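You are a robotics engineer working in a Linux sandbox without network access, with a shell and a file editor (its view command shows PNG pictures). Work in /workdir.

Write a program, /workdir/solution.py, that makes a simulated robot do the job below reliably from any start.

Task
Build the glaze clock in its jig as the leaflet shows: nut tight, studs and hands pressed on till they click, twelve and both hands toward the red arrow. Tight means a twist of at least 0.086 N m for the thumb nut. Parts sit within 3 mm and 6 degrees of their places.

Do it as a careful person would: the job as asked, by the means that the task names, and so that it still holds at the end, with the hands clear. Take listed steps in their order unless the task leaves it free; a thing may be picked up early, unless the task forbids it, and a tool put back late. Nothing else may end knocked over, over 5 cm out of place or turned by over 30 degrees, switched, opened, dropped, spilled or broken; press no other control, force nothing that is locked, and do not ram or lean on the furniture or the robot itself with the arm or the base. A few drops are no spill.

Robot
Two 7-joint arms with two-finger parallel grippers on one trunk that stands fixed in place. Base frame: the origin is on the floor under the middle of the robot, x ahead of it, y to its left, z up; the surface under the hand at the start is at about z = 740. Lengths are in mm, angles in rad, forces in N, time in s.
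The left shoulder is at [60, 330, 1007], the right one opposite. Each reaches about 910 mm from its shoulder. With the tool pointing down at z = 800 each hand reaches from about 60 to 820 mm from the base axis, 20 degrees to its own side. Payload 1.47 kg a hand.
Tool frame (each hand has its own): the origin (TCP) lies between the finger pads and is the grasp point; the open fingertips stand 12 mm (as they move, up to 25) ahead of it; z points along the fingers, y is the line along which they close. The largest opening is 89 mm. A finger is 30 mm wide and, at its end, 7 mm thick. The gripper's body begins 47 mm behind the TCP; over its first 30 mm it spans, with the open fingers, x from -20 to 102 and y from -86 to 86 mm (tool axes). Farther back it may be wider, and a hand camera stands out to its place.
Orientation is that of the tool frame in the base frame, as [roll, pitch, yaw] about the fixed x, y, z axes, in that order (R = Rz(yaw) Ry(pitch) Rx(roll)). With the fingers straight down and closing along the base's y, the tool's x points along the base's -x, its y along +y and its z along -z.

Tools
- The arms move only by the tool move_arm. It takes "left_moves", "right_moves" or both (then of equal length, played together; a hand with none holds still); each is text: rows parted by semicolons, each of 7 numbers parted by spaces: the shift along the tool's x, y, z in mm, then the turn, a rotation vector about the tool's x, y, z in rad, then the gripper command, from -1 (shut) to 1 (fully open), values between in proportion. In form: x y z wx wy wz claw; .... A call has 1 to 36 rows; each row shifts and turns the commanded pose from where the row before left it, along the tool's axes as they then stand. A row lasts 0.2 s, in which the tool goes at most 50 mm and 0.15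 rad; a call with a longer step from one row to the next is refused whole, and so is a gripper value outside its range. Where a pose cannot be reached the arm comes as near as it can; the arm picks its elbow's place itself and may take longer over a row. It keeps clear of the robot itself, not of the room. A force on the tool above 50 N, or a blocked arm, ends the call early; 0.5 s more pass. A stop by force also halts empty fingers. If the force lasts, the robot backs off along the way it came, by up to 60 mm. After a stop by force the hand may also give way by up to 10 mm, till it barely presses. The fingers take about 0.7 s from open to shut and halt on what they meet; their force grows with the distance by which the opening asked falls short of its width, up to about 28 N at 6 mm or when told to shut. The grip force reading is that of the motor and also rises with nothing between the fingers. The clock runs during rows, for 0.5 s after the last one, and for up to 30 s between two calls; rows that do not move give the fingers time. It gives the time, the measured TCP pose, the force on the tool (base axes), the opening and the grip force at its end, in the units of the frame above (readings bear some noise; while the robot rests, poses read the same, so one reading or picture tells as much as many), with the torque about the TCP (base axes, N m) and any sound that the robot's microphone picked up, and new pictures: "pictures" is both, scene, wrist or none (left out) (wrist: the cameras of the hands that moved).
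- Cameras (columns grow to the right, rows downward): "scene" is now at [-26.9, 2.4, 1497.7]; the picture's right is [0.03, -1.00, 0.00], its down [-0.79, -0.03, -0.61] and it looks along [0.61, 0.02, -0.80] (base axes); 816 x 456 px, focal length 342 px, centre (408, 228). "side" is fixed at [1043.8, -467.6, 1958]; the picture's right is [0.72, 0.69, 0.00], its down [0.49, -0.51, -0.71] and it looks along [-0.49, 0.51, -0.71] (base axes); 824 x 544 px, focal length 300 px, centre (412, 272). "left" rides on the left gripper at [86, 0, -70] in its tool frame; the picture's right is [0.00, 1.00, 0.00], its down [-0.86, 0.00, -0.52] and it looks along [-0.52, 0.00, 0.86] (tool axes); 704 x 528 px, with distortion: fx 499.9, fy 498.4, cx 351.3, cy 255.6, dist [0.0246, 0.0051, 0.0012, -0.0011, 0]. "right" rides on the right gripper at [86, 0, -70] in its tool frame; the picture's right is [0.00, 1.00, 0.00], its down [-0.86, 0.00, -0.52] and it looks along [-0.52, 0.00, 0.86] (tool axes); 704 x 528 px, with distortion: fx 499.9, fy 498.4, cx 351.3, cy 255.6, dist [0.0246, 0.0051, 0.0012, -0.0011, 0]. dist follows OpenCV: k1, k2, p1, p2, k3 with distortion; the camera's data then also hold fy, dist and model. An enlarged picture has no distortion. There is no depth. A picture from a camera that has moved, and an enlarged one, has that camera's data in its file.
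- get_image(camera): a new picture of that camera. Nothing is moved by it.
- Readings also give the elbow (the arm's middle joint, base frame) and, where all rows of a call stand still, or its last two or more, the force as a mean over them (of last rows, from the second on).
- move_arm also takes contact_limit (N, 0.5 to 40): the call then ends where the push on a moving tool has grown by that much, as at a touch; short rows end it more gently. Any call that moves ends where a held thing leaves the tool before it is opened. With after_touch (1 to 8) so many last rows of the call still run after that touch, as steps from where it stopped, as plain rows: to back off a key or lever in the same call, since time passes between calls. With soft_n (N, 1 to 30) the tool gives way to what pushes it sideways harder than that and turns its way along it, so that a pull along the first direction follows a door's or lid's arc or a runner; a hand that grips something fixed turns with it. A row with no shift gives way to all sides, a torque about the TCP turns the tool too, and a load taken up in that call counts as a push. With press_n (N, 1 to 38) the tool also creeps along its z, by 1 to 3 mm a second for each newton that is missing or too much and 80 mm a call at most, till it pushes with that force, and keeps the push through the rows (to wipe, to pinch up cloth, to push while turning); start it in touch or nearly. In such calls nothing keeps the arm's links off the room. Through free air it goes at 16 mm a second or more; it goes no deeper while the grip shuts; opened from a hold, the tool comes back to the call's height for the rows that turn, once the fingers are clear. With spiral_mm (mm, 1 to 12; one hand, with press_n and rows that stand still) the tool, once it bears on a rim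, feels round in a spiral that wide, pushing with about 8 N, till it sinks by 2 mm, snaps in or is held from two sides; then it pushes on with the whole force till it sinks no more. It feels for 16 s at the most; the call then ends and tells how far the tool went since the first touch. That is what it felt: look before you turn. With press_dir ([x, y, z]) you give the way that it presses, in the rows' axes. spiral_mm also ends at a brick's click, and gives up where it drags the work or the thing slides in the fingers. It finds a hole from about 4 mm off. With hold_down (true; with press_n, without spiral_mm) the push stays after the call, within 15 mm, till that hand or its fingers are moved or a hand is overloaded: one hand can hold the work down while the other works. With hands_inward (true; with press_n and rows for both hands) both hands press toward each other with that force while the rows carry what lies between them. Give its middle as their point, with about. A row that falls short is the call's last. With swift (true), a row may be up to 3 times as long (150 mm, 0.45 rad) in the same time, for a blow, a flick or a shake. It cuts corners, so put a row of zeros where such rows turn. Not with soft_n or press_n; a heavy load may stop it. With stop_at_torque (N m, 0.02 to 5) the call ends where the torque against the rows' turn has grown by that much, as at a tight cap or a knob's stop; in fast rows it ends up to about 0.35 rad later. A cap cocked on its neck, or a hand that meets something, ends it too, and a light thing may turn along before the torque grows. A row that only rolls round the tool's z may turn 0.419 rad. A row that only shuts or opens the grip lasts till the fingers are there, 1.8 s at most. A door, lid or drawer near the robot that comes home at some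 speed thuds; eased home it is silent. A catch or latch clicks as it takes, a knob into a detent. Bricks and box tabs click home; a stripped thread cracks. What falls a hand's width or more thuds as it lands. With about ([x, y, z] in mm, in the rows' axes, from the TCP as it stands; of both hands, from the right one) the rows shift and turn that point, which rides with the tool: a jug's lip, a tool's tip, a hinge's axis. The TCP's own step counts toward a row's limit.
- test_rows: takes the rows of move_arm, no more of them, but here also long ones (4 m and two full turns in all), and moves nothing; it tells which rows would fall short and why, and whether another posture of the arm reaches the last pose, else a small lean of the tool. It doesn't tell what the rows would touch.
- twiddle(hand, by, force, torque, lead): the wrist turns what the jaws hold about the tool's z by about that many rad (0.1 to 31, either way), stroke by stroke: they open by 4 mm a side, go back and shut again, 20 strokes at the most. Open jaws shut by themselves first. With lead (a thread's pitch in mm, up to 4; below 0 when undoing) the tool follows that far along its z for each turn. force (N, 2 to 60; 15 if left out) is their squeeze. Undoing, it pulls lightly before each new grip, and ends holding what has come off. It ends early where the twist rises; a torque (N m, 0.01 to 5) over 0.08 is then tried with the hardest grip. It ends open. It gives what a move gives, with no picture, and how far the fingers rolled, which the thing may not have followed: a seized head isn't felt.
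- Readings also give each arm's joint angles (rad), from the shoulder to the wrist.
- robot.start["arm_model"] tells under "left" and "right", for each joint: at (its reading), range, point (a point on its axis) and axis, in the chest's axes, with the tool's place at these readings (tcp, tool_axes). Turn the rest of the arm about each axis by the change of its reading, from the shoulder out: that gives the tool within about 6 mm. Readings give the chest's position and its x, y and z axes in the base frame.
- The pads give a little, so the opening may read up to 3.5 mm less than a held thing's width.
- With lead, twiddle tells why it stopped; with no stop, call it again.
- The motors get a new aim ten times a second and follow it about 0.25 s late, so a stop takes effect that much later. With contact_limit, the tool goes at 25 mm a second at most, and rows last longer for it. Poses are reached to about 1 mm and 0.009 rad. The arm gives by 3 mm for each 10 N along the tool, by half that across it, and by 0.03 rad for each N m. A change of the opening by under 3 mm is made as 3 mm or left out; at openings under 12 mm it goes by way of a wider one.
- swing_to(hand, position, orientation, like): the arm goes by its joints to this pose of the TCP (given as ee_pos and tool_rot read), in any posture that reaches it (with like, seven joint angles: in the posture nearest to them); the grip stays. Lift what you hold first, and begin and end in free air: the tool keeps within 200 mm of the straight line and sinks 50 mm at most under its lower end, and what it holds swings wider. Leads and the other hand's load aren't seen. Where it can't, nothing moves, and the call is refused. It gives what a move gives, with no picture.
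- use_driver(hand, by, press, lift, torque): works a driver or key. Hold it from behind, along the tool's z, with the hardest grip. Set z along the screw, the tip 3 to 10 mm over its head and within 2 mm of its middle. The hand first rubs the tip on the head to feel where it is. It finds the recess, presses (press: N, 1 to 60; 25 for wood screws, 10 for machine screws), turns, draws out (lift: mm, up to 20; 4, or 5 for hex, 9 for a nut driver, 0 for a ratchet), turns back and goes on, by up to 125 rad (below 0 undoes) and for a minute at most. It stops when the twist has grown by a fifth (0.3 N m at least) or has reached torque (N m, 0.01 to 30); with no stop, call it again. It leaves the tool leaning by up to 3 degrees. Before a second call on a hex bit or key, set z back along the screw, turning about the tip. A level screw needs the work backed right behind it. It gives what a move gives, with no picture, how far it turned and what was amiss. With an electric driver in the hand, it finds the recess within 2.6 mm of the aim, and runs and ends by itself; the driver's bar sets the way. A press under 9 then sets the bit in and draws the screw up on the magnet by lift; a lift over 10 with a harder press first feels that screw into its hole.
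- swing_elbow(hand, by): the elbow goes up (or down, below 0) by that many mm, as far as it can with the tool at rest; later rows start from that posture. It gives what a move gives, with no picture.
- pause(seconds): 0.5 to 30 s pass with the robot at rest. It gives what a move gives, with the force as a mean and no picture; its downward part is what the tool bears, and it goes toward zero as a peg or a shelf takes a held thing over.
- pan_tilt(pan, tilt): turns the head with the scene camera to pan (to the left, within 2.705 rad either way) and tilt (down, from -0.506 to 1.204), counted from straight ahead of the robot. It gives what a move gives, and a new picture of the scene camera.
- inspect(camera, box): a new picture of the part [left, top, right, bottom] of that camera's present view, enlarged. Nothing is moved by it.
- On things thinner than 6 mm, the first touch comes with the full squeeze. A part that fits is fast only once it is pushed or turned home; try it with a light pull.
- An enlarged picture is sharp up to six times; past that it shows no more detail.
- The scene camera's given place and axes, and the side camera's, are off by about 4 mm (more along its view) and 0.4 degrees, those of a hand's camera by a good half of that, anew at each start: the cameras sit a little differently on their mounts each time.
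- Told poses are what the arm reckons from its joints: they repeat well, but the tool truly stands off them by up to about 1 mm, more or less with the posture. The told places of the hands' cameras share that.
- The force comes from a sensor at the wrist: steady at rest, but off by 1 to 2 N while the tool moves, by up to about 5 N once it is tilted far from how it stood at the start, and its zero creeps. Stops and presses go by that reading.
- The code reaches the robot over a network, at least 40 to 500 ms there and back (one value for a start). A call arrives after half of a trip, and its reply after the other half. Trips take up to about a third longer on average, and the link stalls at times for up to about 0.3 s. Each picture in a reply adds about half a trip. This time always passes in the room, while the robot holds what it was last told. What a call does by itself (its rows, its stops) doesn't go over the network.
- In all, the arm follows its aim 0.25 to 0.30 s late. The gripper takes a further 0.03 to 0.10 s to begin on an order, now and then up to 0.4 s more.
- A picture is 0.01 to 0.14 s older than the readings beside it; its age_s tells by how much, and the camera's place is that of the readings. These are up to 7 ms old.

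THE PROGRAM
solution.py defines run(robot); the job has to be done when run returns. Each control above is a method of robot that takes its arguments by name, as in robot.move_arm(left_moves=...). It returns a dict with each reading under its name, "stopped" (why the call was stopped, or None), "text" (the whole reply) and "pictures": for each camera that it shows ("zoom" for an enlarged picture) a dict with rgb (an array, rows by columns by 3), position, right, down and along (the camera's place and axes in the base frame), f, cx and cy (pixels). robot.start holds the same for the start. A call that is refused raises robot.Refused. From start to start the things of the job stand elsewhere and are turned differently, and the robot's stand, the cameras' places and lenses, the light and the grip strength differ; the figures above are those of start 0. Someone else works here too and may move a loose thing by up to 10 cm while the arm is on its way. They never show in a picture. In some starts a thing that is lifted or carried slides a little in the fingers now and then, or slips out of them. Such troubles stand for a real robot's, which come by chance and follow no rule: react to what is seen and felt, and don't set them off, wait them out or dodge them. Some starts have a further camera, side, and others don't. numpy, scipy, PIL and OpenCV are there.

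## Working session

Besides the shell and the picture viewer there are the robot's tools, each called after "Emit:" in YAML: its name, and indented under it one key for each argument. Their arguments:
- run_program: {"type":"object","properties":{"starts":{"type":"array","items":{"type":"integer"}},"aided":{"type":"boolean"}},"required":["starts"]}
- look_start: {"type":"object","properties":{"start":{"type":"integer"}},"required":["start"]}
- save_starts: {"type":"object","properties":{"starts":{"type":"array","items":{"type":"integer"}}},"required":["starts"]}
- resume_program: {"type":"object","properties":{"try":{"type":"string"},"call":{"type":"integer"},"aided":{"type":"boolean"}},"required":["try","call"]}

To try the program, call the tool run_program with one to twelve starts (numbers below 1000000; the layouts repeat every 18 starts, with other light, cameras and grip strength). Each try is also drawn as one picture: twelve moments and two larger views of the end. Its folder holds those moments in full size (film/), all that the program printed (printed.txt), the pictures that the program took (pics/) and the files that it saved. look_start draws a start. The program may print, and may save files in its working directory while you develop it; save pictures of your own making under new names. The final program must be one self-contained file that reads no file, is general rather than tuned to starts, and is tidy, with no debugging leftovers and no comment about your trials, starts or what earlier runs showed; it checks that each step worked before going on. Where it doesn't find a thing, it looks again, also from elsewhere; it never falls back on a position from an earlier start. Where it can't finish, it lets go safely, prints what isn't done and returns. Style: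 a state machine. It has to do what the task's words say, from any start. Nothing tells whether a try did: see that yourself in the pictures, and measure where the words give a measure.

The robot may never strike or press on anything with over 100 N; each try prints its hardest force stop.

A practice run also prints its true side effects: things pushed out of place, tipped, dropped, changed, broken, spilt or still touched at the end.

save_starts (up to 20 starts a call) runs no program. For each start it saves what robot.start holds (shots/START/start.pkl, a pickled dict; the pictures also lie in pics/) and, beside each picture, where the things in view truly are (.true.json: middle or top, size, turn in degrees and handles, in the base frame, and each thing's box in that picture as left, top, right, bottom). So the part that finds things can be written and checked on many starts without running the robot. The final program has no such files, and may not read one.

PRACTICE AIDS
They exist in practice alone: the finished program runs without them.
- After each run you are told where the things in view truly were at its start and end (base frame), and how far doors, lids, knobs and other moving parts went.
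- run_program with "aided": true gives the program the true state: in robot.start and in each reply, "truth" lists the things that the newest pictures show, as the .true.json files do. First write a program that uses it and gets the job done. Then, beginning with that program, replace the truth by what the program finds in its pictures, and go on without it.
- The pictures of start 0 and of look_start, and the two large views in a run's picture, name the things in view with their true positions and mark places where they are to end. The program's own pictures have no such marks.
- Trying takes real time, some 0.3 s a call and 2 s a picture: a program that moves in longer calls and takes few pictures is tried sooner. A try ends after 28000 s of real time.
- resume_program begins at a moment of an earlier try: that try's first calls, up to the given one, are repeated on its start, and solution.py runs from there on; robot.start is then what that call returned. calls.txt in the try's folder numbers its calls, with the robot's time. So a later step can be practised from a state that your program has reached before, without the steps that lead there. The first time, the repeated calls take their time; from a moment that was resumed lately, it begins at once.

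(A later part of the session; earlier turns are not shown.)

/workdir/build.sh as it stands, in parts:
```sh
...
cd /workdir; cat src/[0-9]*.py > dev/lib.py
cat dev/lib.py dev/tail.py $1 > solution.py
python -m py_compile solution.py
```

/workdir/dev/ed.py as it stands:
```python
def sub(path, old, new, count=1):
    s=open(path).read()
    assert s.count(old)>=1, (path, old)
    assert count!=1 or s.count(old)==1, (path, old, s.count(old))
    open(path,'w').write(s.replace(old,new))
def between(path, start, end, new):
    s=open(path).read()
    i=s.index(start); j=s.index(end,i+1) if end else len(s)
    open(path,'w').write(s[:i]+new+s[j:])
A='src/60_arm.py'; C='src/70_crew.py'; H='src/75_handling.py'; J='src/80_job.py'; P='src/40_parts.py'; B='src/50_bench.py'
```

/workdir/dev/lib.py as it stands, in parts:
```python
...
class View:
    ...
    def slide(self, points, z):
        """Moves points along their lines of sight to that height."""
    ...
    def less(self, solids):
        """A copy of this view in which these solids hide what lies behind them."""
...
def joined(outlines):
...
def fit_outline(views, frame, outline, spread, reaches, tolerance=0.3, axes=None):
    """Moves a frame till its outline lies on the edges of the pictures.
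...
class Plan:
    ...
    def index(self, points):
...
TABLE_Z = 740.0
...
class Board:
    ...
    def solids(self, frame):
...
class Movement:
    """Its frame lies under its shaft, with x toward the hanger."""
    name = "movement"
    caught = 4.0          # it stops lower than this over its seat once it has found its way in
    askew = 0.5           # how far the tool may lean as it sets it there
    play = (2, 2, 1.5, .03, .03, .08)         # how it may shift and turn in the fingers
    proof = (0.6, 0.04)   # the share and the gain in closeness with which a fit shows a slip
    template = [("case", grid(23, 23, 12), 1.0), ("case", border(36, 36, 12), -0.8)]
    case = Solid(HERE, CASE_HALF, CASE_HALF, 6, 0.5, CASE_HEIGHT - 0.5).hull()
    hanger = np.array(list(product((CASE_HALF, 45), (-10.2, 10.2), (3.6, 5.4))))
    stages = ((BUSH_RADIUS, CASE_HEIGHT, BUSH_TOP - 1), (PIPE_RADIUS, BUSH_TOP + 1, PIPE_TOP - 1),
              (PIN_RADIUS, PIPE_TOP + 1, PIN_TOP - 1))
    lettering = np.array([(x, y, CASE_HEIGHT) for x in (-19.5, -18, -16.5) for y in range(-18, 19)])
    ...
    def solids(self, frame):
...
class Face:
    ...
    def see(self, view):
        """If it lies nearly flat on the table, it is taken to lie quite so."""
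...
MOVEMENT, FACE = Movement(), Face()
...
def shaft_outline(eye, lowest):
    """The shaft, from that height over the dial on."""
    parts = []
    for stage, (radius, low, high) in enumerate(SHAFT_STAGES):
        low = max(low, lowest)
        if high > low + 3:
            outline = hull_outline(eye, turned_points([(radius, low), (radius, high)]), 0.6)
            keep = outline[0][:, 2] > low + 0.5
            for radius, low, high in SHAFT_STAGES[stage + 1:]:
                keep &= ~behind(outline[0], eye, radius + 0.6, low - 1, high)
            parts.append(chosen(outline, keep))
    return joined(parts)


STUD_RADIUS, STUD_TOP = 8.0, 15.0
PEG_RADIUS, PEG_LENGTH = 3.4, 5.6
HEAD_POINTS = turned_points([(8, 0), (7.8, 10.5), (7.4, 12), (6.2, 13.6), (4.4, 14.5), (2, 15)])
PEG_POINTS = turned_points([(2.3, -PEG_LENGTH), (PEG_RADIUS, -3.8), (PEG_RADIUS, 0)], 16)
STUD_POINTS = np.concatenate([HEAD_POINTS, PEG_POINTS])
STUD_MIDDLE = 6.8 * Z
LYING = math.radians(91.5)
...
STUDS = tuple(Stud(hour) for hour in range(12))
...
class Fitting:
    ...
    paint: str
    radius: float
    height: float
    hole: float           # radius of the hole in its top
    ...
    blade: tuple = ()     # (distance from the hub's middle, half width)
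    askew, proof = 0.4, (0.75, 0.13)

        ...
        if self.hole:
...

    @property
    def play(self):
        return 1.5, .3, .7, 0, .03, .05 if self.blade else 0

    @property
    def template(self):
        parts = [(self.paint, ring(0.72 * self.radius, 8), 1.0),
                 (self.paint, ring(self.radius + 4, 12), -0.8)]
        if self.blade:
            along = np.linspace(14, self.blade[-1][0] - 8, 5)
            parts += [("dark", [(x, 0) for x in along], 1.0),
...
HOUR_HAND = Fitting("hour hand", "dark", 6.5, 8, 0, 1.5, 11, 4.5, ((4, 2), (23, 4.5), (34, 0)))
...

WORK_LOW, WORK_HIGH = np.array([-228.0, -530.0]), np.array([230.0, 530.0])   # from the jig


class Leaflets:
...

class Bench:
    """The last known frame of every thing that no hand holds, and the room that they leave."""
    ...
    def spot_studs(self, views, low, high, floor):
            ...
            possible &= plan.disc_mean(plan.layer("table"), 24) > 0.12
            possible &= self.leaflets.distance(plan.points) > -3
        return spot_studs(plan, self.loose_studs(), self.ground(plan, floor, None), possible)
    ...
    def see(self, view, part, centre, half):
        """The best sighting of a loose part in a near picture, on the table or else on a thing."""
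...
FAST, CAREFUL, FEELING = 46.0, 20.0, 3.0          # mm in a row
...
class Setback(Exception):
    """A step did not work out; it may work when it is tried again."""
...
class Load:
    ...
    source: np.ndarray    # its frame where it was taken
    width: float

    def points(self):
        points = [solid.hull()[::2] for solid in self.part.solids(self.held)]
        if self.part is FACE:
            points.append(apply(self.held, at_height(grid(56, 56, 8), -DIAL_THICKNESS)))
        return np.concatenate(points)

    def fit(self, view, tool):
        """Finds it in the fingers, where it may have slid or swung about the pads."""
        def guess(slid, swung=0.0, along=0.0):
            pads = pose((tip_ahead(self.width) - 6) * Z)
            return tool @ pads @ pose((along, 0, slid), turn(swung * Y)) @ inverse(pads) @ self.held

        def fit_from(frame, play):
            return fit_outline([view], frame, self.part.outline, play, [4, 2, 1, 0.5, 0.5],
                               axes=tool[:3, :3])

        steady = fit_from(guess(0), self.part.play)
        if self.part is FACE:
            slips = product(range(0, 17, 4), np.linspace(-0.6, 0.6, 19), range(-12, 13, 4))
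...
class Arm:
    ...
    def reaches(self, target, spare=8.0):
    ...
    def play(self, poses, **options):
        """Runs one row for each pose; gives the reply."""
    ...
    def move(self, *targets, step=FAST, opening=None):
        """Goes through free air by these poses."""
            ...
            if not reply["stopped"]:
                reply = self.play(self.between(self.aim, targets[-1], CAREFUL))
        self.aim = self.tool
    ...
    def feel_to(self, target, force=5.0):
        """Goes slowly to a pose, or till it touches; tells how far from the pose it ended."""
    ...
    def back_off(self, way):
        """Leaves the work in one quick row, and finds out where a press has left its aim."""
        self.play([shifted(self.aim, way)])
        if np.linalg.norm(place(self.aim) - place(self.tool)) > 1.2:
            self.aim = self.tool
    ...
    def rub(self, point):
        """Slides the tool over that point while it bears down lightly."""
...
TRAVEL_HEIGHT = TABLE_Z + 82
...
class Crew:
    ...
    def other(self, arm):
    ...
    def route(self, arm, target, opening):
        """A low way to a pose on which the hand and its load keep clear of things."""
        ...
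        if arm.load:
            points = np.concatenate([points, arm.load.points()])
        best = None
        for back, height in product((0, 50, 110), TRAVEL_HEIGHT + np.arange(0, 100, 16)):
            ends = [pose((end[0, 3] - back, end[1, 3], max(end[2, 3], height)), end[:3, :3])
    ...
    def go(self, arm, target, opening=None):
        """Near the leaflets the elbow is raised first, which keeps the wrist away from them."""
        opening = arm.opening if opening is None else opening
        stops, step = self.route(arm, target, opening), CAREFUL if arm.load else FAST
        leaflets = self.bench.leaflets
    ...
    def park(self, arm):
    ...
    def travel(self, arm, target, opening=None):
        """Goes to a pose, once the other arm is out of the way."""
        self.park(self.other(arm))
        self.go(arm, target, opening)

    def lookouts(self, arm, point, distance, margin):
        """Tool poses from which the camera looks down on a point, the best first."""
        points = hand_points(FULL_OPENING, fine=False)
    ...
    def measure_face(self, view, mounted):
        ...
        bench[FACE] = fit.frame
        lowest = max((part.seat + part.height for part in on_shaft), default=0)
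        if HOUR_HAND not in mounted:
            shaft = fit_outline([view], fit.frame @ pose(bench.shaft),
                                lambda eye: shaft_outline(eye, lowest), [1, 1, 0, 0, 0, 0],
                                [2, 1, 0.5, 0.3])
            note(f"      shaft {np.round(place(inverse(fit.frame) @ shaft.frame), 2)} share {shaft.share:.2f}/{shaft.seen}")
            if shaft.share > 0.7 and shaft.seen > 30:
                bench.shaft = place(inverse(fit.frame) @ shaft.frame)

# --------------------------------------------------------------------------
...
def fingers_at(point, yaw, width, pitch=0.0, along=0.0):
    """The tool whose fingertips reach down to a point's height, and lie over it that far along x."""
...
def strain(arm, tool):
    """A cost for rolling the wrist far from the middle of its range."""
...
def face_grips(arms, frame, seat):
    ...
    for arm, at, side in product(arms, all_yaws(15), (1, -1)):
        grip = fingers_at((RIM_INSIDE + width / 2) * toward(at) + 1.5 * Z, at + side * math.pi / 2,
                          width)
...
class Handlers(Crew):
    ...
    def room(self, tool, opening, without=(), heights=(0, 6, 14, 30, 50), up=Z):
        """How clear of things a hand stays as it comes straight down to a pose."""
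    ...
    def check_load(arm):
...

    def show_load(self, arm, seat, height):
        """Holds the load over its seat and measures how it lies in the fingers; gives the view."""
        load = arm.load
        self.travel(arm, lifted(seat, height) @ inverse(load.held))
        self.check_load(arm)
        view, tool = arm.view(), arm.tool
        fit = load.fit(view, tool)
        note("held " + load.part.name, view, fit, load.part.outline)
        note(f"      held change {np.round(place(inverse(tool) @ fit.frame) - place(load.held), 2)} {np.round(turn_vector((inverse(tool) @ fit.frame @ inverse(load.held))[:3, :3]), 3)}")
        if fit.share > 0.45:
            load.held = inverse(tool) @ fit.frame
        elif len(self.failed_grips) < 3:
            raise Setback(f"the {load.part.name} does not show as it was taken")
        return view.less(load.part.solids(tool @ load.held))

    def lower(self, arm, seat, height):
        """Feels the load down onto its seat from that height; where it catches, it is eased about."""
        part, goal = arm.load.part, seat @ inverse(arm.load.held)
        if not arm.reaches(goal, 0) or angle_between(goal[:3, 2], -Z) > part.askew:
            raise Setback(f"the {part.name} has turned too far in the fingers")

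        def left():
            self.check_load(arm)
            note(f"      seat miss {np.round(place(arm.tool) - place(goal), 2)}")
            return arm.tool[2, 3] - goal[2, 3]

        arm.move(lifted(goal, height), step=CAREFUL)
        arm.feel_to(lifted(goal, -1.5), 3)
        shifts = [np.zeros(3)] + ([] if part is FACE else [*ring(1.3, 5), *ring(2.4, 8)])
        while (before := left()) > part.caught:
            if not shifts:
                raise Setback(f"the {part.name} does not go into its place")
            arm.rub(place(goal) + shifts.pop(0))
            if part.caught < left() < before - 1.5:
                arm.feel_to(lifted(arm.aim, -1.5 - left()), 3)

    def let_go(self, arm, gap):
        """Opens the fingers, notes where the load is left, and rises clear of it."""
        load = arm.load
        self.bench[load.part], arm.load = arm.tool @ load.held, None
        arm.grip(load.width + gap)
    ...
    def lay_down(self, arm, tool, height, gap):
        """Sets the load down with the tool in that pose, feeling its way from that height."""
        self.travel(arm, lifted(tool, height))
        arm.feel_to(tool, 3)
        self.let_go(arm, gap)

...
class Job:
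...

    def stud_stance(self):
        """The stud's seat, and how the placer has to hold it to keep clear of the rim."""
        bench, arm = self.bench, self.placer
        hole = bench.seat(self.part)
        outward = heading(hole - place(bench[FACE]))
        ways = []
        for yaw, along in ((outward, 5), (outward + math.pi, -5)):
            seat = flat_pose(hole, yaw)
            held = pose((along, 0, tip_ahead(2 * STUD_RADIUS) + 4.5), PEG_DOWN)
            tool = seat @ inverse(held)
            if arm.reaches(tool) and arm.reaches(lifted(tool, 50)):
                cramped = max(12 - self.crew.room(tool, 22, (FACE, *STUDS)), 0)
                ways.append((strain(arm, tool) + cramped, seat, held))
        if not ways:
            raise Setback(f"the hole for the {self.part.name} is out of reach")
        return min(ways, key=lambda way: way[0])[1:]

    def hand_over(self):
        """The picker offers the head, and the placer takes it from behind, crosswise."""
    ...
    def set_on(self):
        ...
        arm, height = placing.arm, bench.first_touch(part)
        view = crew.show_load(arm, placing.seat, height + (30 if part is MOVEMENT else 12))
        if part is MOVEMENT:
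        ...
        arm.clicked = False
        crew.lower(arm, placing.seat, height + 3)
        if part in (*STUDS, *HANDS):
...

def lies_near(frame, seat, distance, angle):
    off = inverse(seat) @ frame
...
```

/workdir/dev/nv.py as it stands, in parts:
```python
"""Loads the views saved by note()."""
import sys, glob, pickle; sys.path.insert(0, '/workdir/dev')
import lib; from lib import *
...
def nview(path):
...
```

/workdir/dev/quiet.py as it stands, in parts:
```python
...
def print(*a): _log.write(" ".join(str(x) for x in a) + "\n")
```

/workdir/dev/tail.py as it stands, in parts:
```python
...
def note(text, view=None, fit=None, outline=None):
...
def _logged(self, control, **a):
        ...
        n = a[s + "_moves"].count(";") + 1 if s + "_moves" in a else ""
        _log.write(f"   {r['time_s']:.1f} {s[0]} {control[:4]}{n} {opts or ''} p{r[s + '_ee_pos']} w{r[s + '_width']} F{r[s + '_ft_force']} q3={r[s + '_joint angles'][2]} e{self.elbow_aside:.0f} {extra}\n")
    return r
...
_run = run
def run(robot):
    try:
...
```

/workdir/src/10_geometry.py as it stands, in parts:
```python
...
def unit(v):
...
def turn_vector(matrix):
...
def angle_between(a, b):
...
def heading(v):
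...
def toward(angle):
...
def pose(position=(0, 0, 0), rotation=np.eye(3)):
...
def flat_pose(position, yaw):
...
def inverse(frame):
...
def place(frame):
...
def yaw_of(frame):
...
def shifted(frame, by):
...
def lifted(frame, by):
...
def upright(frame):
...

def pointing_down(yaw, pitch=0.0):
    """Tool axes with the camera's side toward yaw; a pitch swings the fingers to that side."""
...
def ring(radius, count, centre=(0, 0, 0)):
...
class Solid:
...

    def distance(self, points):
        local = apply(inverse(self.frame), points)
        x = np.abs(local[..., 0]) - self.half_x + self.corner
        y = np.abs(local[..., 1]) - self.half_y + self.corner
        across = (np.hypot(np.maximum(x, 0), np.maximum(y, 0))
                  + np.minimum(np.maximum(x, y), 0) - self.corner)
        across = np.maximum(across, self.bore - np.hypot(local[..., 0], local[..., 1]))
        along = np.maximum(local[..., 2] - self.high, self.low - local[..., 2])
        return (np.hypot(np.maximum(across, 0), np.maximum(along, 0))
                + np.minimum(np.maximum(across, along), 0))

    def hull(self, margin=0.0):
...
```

View /tmp/m.png

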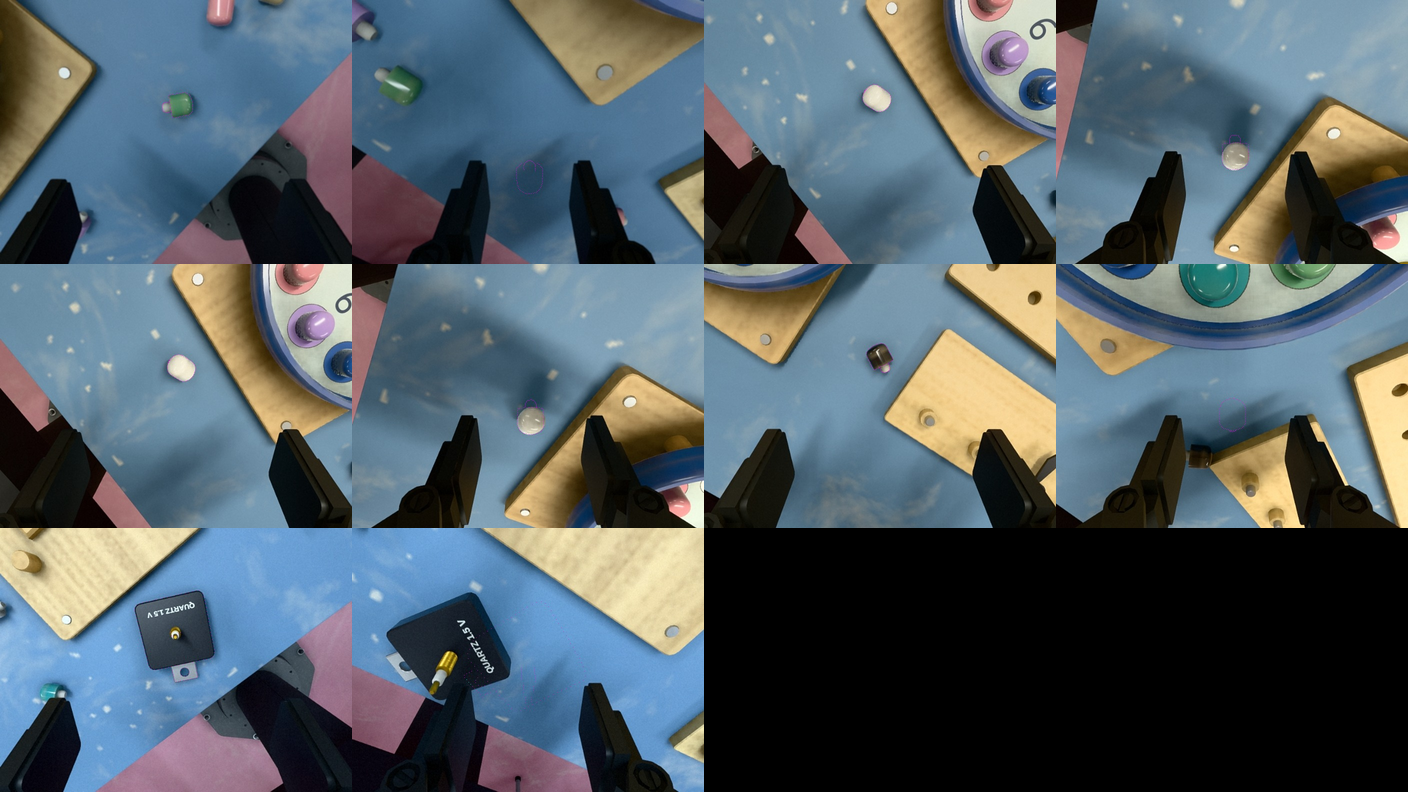

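```bash
cd /workdir && cat > /tmp/e7.py <<'EOF'
import sys; sys.path.insert(0,'/workdir/dev')
from ed import *
# A: leaflet profile
between(B, "    def distance(self, points):\n        \"\"\"They lean", "class Bench", '''    def distance(self, points):
        """They stand on thin feet and lean, so a thing may come a little way over their edges."""
        height = points[..., 2] - TABLE_Z
        over = np.minimum.reduce([6 * np.maximum(height - 1.5, 0), 11 + 0.3 * height,
                                  36 + 0.4 * np.abs(height - LEAFLET_HEIGHT)])
        points = points - np.minimum(over, 60)[..., None] * X
        outside = np.maximum(points[..., 0] - self.plan.points[-1, 0, 0], 0)
        return -self.depth[self.plan.index(points)] - outside


''')
sub(B, '''# from the jig
''', '''# from the jig
LEAFLET_HEIGHT = 268.0
''')
sub(B, "possible &= self.leaflets.distance(plan.points) > -3", "possible &= self.leaflets.distance(plan.points) > 0")
# B: flipped wrist
sub(A, '''    @property
    def twisted(self):
        """Whether the upper arm has wound far round itself."""
        return abs(self.readings[self.side + "_joint angles"][2]) > 0.6
''', '''    @property
    def flipped(self):
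        """Whether the wrist has gone over to its other side, where it reaches less far."""
        return abs(self.readings[self.side + "_joint angles"][4]) > 1.9

    @property
    def twisted(self):
        """Whether the upper arm or the forearm has wound far round itself."""
        return abs(self.readings[self.side + "_joint angles"][2]) > 0.6 or self.flipped
''')
sub(C, '''        self.park(self.other(arm))
        self.go(arm, target, opening)
''', '''        self.park(self.other(arm))
        if arm.flipped and not arm.load and angle_between(arm.aim[:3, 2], -Z) < 0.4:
            self.park(arm)
        self.go(arm, target, opening)
''')
sub('dev/tail.py', "q3={r[s + '_joint angles'][2]}", "q{[round(r[s + '_joint angles'][i], 1) for i in (2, 4, 5)]}")
# C: stud stance
between(J, "    def stud_stance(self):", "    def hand_over", '''    def stud_stance(self):
        """The stud's seat, and how the placer has to hold it: clear of the rim, and leaning if far."""
        bench, arm = self.bench, self.placer
        hole = bench.seat(self.part)
        outward = heading(hole - place(bench[FACE]))
        ways = []
        for side, pitch in product((1, -1), (0, 0.06, 0.12, 0.2, 0.3)):
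            seat = flat_pose(hole, outward + (side < 0) * math.pi)
            tool = fingers_at(hole + max(4.5 - 14 * pitch, 1.8) * Z, yaw_of(seat), 2 * STUD_RADIUS,
                              side * pitch, side * (5 - 12 * pitch))
            if arm.reaches(tool) and arm.reaches(lifted(tool, 50)):
                cramped = max(12 - self.crew.room(tool, 22, (FACE, *STUDS)), 0)
                ways.append((strain(arm, tool) + cramped + 20 * pitch, seat, inverse(tool) @ seat))
        if not ways:
            raise Setback(f"the hole for the {self.part.name} is out of reach")
        return min(ways, key=lambda way: way[0])[1:]

''')
sub(A, '''    width: float

    def points(self):''', '''    width: float

    def __post_init__(self):
        self.first_axis = self.held[:3, 2]

    @property
    def askew(self):
        return angle_between(self.held[:3, 2], self.first_axis) > self.part.askew

    @property
    def step(self):
        """The face hangs to one side of the fingers, and every jolt tips it further."""
        return CAREFUL / 2 if self.part is FACE else CAREFUL

    @property
    def margin(self):
        """The room that it needs on its way, as it may sag or slide."""
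        return {MOVEMENT: 30, FACE: 45}.get(self.part, 0)

    def points(self):''')
sub(P, "    askew = 0.5           # how far the tool may lean as it sets it there", "    askew = 0.5           # how far it may tip in the fingers and still be set there")
sub(P, "askew, proof = 0.4, (0.75, 0.13)", "askew, proof = 0.3, (0.75, 0.13)")
sub(C, '''            points = np.concatenate([points, arm.load.points()])
        best = None
        for back, height in product((0, 50, 110), TRAVEL_HEIGHT + np.arange(0, 100, 16)):''', '''            load = arm.load.points()
            points = np.concatenate([points, load, load - arm.load.margin * arm.aim[2, :3]])
        best = None
        for back, height in product((0, 50, 110), TRAVEL_HEIGHT + np.arange(0, 132, 16)):''')
sub(C, "self.route(arm, target, opening), CAREFUL if arm.load else FAST", "self.route(arm, target, opening), arm.load.step if arm.load else FAST")
sub(A, '''                reply = self.play(self.between(self.aim, targets[-1], CAREFUL))''', '''                reply = self.play(self.between(self.aim, targets[-1], min(step, CAREFUL)))''')
sub(A, '''        """Leaves the work in one quick row, and finds out where a press has left its aim."""
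        self.play([shifted(self.aim, way)])
''', '''        """Leaves the work, and finds out where a press has left its aim."""
        self.play(self.between(self.aim, shifted(self.aim, way), self.load.step if self.load else FAST))
''')
# D: the face
sub(H, "toward(at) + 1.5 * Z, at + side", "toward(at) - 0.3 * Z, at + side")
between(H, "    def show_load(self", "    def let_go", '''    def show_load(self, arm, seat, height):
        """Holds the load over its seat and measures how it lies in the fingers; gives the view.

        Where that differs much from what was thought, it is put right and measured anew.
        """
        load = arm.load
        for attempt in range(3):
            goal = lifted(seat, height) @ inverse(load.held)
            if attempt:
                arm.move(goal, step=load.step)
            else:
                self.travel(arm, goal)
            self.check_load(arm)
            view, tool = arm.view(), arm.tool
            fit = load.fit(view, tool)
            note("held " + load.part.name, view, fit, load.part.outline)
            note(f"      held change {np.round(place(inverse(tool) @ fit.frame) - place(load.held), 2)} {np.round(turn_vector((inverse(tool) @ fit.frame @ inverse(load.held))[:3, :3]), 3)}")
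            if fit.share < 0.45:
                if len(self.failed_grips) < 3:
                    raise Setback(f"the {load.part.name} does not show as it was taken")
                break
            settled = lies_near(fit.frame, tool @ load.held, 3.5, 0.1)
            load.held = inverse(tool) @ fit.frame
            if load.askew or not arm.reaches(seat @ inverse(load.held), 0):
                raise Setback(f"the {load.part.name} has turned too far in the fingers")
            if settled:
                break
        return view.less(load.part.solids(tool @ load.held))

    def lower(self, arm, seat, height):
        """Feels the load down onto its seat from that height; where it catches, it is eased about.

        The face would be prised out of the fingers by rubbing, so it is lifted and tried again.
        """
        part, goal = arm.load.part, seat @ inverse(arm.load.held)
        force = 5 if part is FACE else 3

        def left():
            self.check_load(arm)
            note(f"      seat miss {np.round(place(arm.tool) - place(goal), 2)}")
            return arm.tool[2, 3] - goal[2, 3]

        arm.move(lifted(goal, height), step=arm.load.step)
        arm.feel_to(lifted(goal, -1.5), force)
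        shifts = [np.zeros(3), *ring(2.2, 4)] if part is FACE else [np.zeros(3), *ring(1.3, 5),
                                                                    *ring(2.4, 8)]
        while (before := left()) > part.caught:
            if not shifts:
                raise Setback(f"the {part.name} does not go into its place")
            aside = shifted(goal, shifts.pop(0))
            if part is FACE:
                arm.play(arm.between(arm.aim, lifted(aside, before + 7), FEELING))
                arm.feel_to(lifted(aside, -1.5), force)
            else:
                arm.rub(place(aside))
                if part.caught < left() < before - 1.5:
                    arm.feel_to(lifted(arm.aim, -1.5 - left()), force)

''')
between(J, "def lies_near", "def run(robot)", "")
sub('src/10_geometry.py', '''def pointing_down(''', '''def lies_near(frame, other, distance, angle):
    off = inverse(other) @ frame
    return np.linalg.norm(place(off)) < distance and np.linalg.norm(turn_vector(off[:3, :3])) < angle


def pointing_down(''')
sub(J, "height + (30 if part is MOVEMENT else 12))", "height + max(arm.load.margin, 12))")
sub(J, "crew.lower(arm, placing.seat, height + 3)", "crew.lower(arm, placing.seat, height + (8 if part is FACE else 3))")
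sub(H, '''        self.travel(arm, lifted(tool, height))
        arm.feel_to(tool, 3)
''', '''        self.travel(arm, lifted(tool, height))
        arm.feel_to(tool, 5 if arm.load.part is FACE else 3)
''')
# E: shaft check
sub(C, '''        lowest = max((part.seat + part.height for part in on_shaft), default=0)
        if HOUR_HAND not in mounted:
            shaft = fit_outline([view], fit.frame @ pose(bench.shaft),
                                lambda eye: shaft_outline(eye, lowest), [1, 1, 0, 0, 0, 0],
                                [2, 1, 0.5, 0.3])
            note(f"      shaft {np.round(place(inverse(fit.frame) @ shaft.frame), 2)} share {shaft.share:.2f}/{shaft.seen}")
            if shaft.share > 0.7 and shaft.seen > 30:
                bench.shaft = place(inverse(fit.frame) @ shaft.frame)
''', '''        if HOUR_HAND not in mounted:
            shaft = fit_shaft(view, fit.frame @ pose(bench.shaft),
                              max((part.seat + part.height for part in on_shaft), default=0))
            note(f"      shaft {np.round(place(inverse(fit.frame) @ shaft.frame), 2)} share {shaft.share:.2f}/{shaft.seen}")
            if shaft.share > 0.7 and shaft.seen > 30:
                bench.shaft = place(inverse(fit.frame) @ shaft.frame)
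''')
sub(P, '''    return joined(parts)


STUD_RADIUS''', '''    return joined(parts)


def fit_shaft(view, frame, lowest):
    return fit_outline([view], frame, lambda eye: shaft_outline(eye, lowest), [1, 1, 0, 0, 0, 0],
                       [2, 1, 0.5, 0.3])


STUD_RADIUS''')
EOF
python /tmp/e7.py && ./build.sh && cat > /tmp/t9.py <<'EOF'
import sys; sys.path.insert(0,'/workdir/dev')
from nv import *
for f in sorted(glob.glob('/workdir/runs/0*/n*_seated_face.pkl')+glob.glob('/workdir/runs/011_start50/n*_check_washer.pkl')):
    v, fr = nview(f)
    if 'washer' in f: fr=FACE.see(v).frame
    s=fit_shaft(v, upright(fr), 0)
    t=fit_shaft(v, upright(fr), 9)
    print(f[14:], f'{s.share:.2f}/{s.seen} {t.share:.2f}/{t.seen}', np.round(place(s.frame)-place(fr),1), np.round(unit(place(v.camera)-place(fr)),2))
EOF
python /tmp/t9.py; grep -h " shaft " runs/011_start50/log.txt | head -5; grep -h " shaft " runs/011_start4[15]/log.txt | awk '{print $NF}' | tr '\n' ' '
```

```text
007_start18/n010_seated_face.pkl 0.74/35 0.90/21 [-0.6  0.5  0. ] [ 0.1  -0.05  0.99]
007_start18/n021_seated_face.pkl 0.79/34 0.90/20 [-0.  -0.4  0. ] [ 0.1  -0.06  0.99]
007_start18/n030_seated_face.pkl 0.43/35 0.50/20 [0.1 0.6 0. ] [ 0.09 -0.05  0.99]
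007_start19/n010_seated_face.pkl 0.54/35 0.77/22 [-0.4 -0.4  0. ] [ 0.11 -0.04  0.99]
007_start19/n021_seated_face.pkl 0.75/36 0.62/21 [-0.1  0.2  0. ] [ 0.1  -0.04  0.99]
007_start19/n030_seated_face.pkl 0.44/36 0.52/21 [0.7 0.6 0. ] [ 0.1  -0.05  0.99]
008_start19/n015_seated_face.pkl 0.44/36 0.59/22 [-0.4 -0.3  0. ] [ 0.11 -0.04  0.99]
008_start20/n013_seated_face.pkl 0.69/36 0.62/21 [-0.1  1.   0. ] [ 0.08 -0.06  0.99]
009_start36/n019_seated_face.pkl 0.53/36 0.76/21 [-0.6  0.6  0. ] [ 0.09 -0.04  0.99]
009_start37/n015_seated_face.pkl 0.69/36 0.86/21 [-1.  -0.2  0. ] [ 0.1  -0.02  0.99]
009_start38/n013_seated_face.pkl 0.43/35 0.65/20 [-1.   0.1  0. ] [ 0.09 -0.06  0.99]
009_start44/n011_seated_face.pkl 0.77/35 0.73/22 [-0.7 -0.6  0. ] [ 0.11 -0.05  0.99]
010_start40/n015_seated_face.pkl 0.72/36 0.59/22 [-0.2  0.5  0. ] [ 0.11 -0.04  0.99]
010_start43/n013_seated_face.pkl 0.49/35 0.81/21 [-0.5 -0.1  0. ] [ 0.1  -0.06  0.99]
010_start46/n011_seated_face.pkl 0.69/35 0.86/21 [-1.  -0.1  0. ] [ 0.09 -0.04  0.99]
010_start47/n013_seated_face.pkl 0.71/35 0.76/21 [-0.3  1.   0. ] [ 0.09 -0.05  0.99]
010_start55/n015_seated_face.pkl 0.72/36 0.95/22 [-0.4  0.8  0. ] [ 0.13 -0.05  0.99]
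010_start56/n013_seated_face.pkl 0.62/34 0.76/21 [-0.8 -0.2  0. ] [ 0.09 -0.06  0.99]
010_start62/n011_seated_face.pkl 0.70/37 0.95/22 [-1.   0.3  0. ] [ 0.1  -0.05  0.99]
011_start39/n011_seated_face.pkl 0.59/34 0.85/20 [0.1 0.7 0. ] [ 0.1  -0.06  0.99]
011_start41/n015_seated_face.pkl 0.64/36 1.00/22 [-1.2 -0.2  0. ] [0.11 0.05 0.99]
011_start42/n011_seated_face.pkl 0.58/36 0.67/21 [-1.   0.5  0. ] [ 0.08 -0.05  1.  ]
011_start45/n013_seated_face.pkl 0.72/36 0.57/21 [0.1 0.7 0. ] [ 0.09 -0.07  0.99]
011_start46/n021_seated_face.pkl 0.65/34 0.76/21 [-0.2  0.6  0. ] [ 0.09 -0.05  0.99]
011_start48/n019_seated_face.pkl 0.51/35 0.43/21 [-0.1  0.7  0. ] [ 0.11 -0.04  0.99]
011_start49/n014_seated_face.pkl 0.51/35 0.77/22 [-1.1 -0.2  0. ] [ 0.11 -0.04  0.99]
011_start50/n014_seated_face.pkl 0.65/37 0.48/21 [ 0.5 -0.1  0. ] [ 0.1  -0.01  1.  ]
011_start50/n018_check_washer.pkl 0.12/64 0.13/39 [-0.1  0.3  0. ] [ 0.49 -0.1   0.87]
      shaft [ 0.01 -0.17  0.  ] share 0.15/46
      shaft [0.22 0.38 0.  ] share 0.12/60
      shaft [-0.11  0.34  0.  ] share 0.12/50
0.84/51 0.92/60 0.90/52 1.00/38 0.76/51 0.86/50 0.98/49 0.98/46 0.90/50 0.96/46 0.93/29 0.96/26 0.93/29 0.96/26 1.00/29 1.00/26 1.00/29 0.92/26 0.93/27 0.96/24 0.94/50 1.00/47 0.92/51 0.96/47 0.98/51 0.96/47 0.90/50 0.90/48 0.00/0 0.94/47 0.93/59 0.91/53 0.97/39 0.78/50 0.92/49 1.00/51 0.96/46 0.96/49 0.98/47 0.96/49 0.96/45 0.92/49 0.98/45 0.93/27 0.92/24 1.00/28 0.92/25 1.00/28 0.96/24 1.00/27 0.92/24 
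```

```bash
cd /workdir && wc -l src/*.py && cat build.sh && cat dev/tail.py && cat dev/ed.py
```

```text
    16 src/00_head.py
   153 src/10_geometry.py
   231 src/20_views.py
   166 src/25_colours.py
    71 src/30_calibration.py
   404 src/40_parts.py
   195 src/50_bench.py
   316 src/60_arm.py
   193 src/70_crew.py
   290 src/75_handling.py
   498 src/80_job.py
  2533 total
#!/bin/bash
# ./build.sh -> dev/lib.py and a logging solution.py; ./build.sh final -> the plain solution.py
cd /workdir; cat src/[0-9]*.py > dev/lib.py
cat dev/lib.py dev/tail.py $1 > solution.py
python -m py_compile solution.py


# ---- development only ----
import traceback, pickle, time as _time
_log = open("log.txt", "w", buffering=1)
_count = [0]
def note(text, view=None, fit=None, outline=None):
    if view is not None:
        frame = fit.frame if isinstance(fit, Fit) else fit
        views = view
        im = view.rgb.copy()
        if frame is not None and outline is not None:
            pts = outline(apply(inverse(frame), place(view.camera)))[0]
            px = view.project(apply(frame, pts))
            for p, ok in zip(px, view.shows(px)):
                cv2.circle(im, (int(p[0]), int(p[1])), 0, (255, 0, 255) if ok else (0, 255, 255), -1)
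        _count[0] += 1
        name = "n%03d_%s" % (_count[0], text.replace(" ", "_")[:30])
        cv2.imwrite(name + ".jpg", im[..., ::-1], [cv2.IMWRITE_JPEG_QUALITY, 92])
        with open(name + ".pkl", "wb") as f:
            pickle.dump(dict(png=cv2.imencode(".jpg", view.rgb, [cv2.IMWRITE_JPEG_QUALITY, 98, cv2.IMWRITE_JPEG_SAMPLING_FACTOR, cv2.IMWRITE_JPEG_SAMPLING_FACTOR_444])[1], clear=cv2.imencode(".png", view.clear)[1], camera=view.camera, gain=view.gain, focal=view.focal, centre=view.centre, lens=view.lens, frame=frame), f)
        text = name + (" share %.2f/%d" % (fit.share, fit.seen) if isinstance(fit, Fit) else "") + (" at %s" % np.round(place(frame), 1) if frame is not None else "")
    _log.write(text + "\n")
_call = Arm.call
_READ = ("time_s", "left_", "right_", "chest", "head pan", "left joints", "right joints", "stops so far")
def _logged(self, control, **a):
    r = _call(self, control, **a)
    if control not in ("get_image", "inspect"):
        s = self.side
        extra = " | ".join(l for l in r["text"].split("\n") if l and not l.startswith(_READ))
        opts = {k: v for k, v in a.items() if not k.endswith("_moves") and k not in ("hand", "position", "orientation", "like", "press_dir")}
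        n = a[s + "_moves"].count(";") + 1 if s + "_moves" in a else ""
        _log.write(f"   {r['time_s']:.1f} {s[0]} {control[:4]}{n} {opts or ''} p{r[s + '_ee_pos']} w{r[s + '_width']} F{r[s + '_ft_force']} q{[round(r[s + '_joint angles'][i], 1) for i in (2, 4, 5)]} e{self.elbow_aside:.0f} {extra}\n")
    return r
Arm.call = _logged
_run = run
def run(robot):
    try:
        _run(robot)
    except Exception:
        note(traceback.format_exc()); print("crashed")
def sub(path, old, new, count=1):
    s=open(path).read()
    assert s.count(old)>=1, (path, old)
    assert count!=1 or s.count(old)==1, (path, old, s.count(old))
    open(path,'w').write(s.replace(old,new))
def between(path, start, end, new):
    s=open(path).read()
    i=s.index(start); j=s.index(end,i+1) if end else len(s)
    open(path,'w').write(s[:i]+new+s[j:])
A='src/60_arm.py'; C='src/70_crew.py'; H='src/75_handling.py'; J='src/80_job.py'; P='src/40_parts.py'; B='src/50_bench.py'
```

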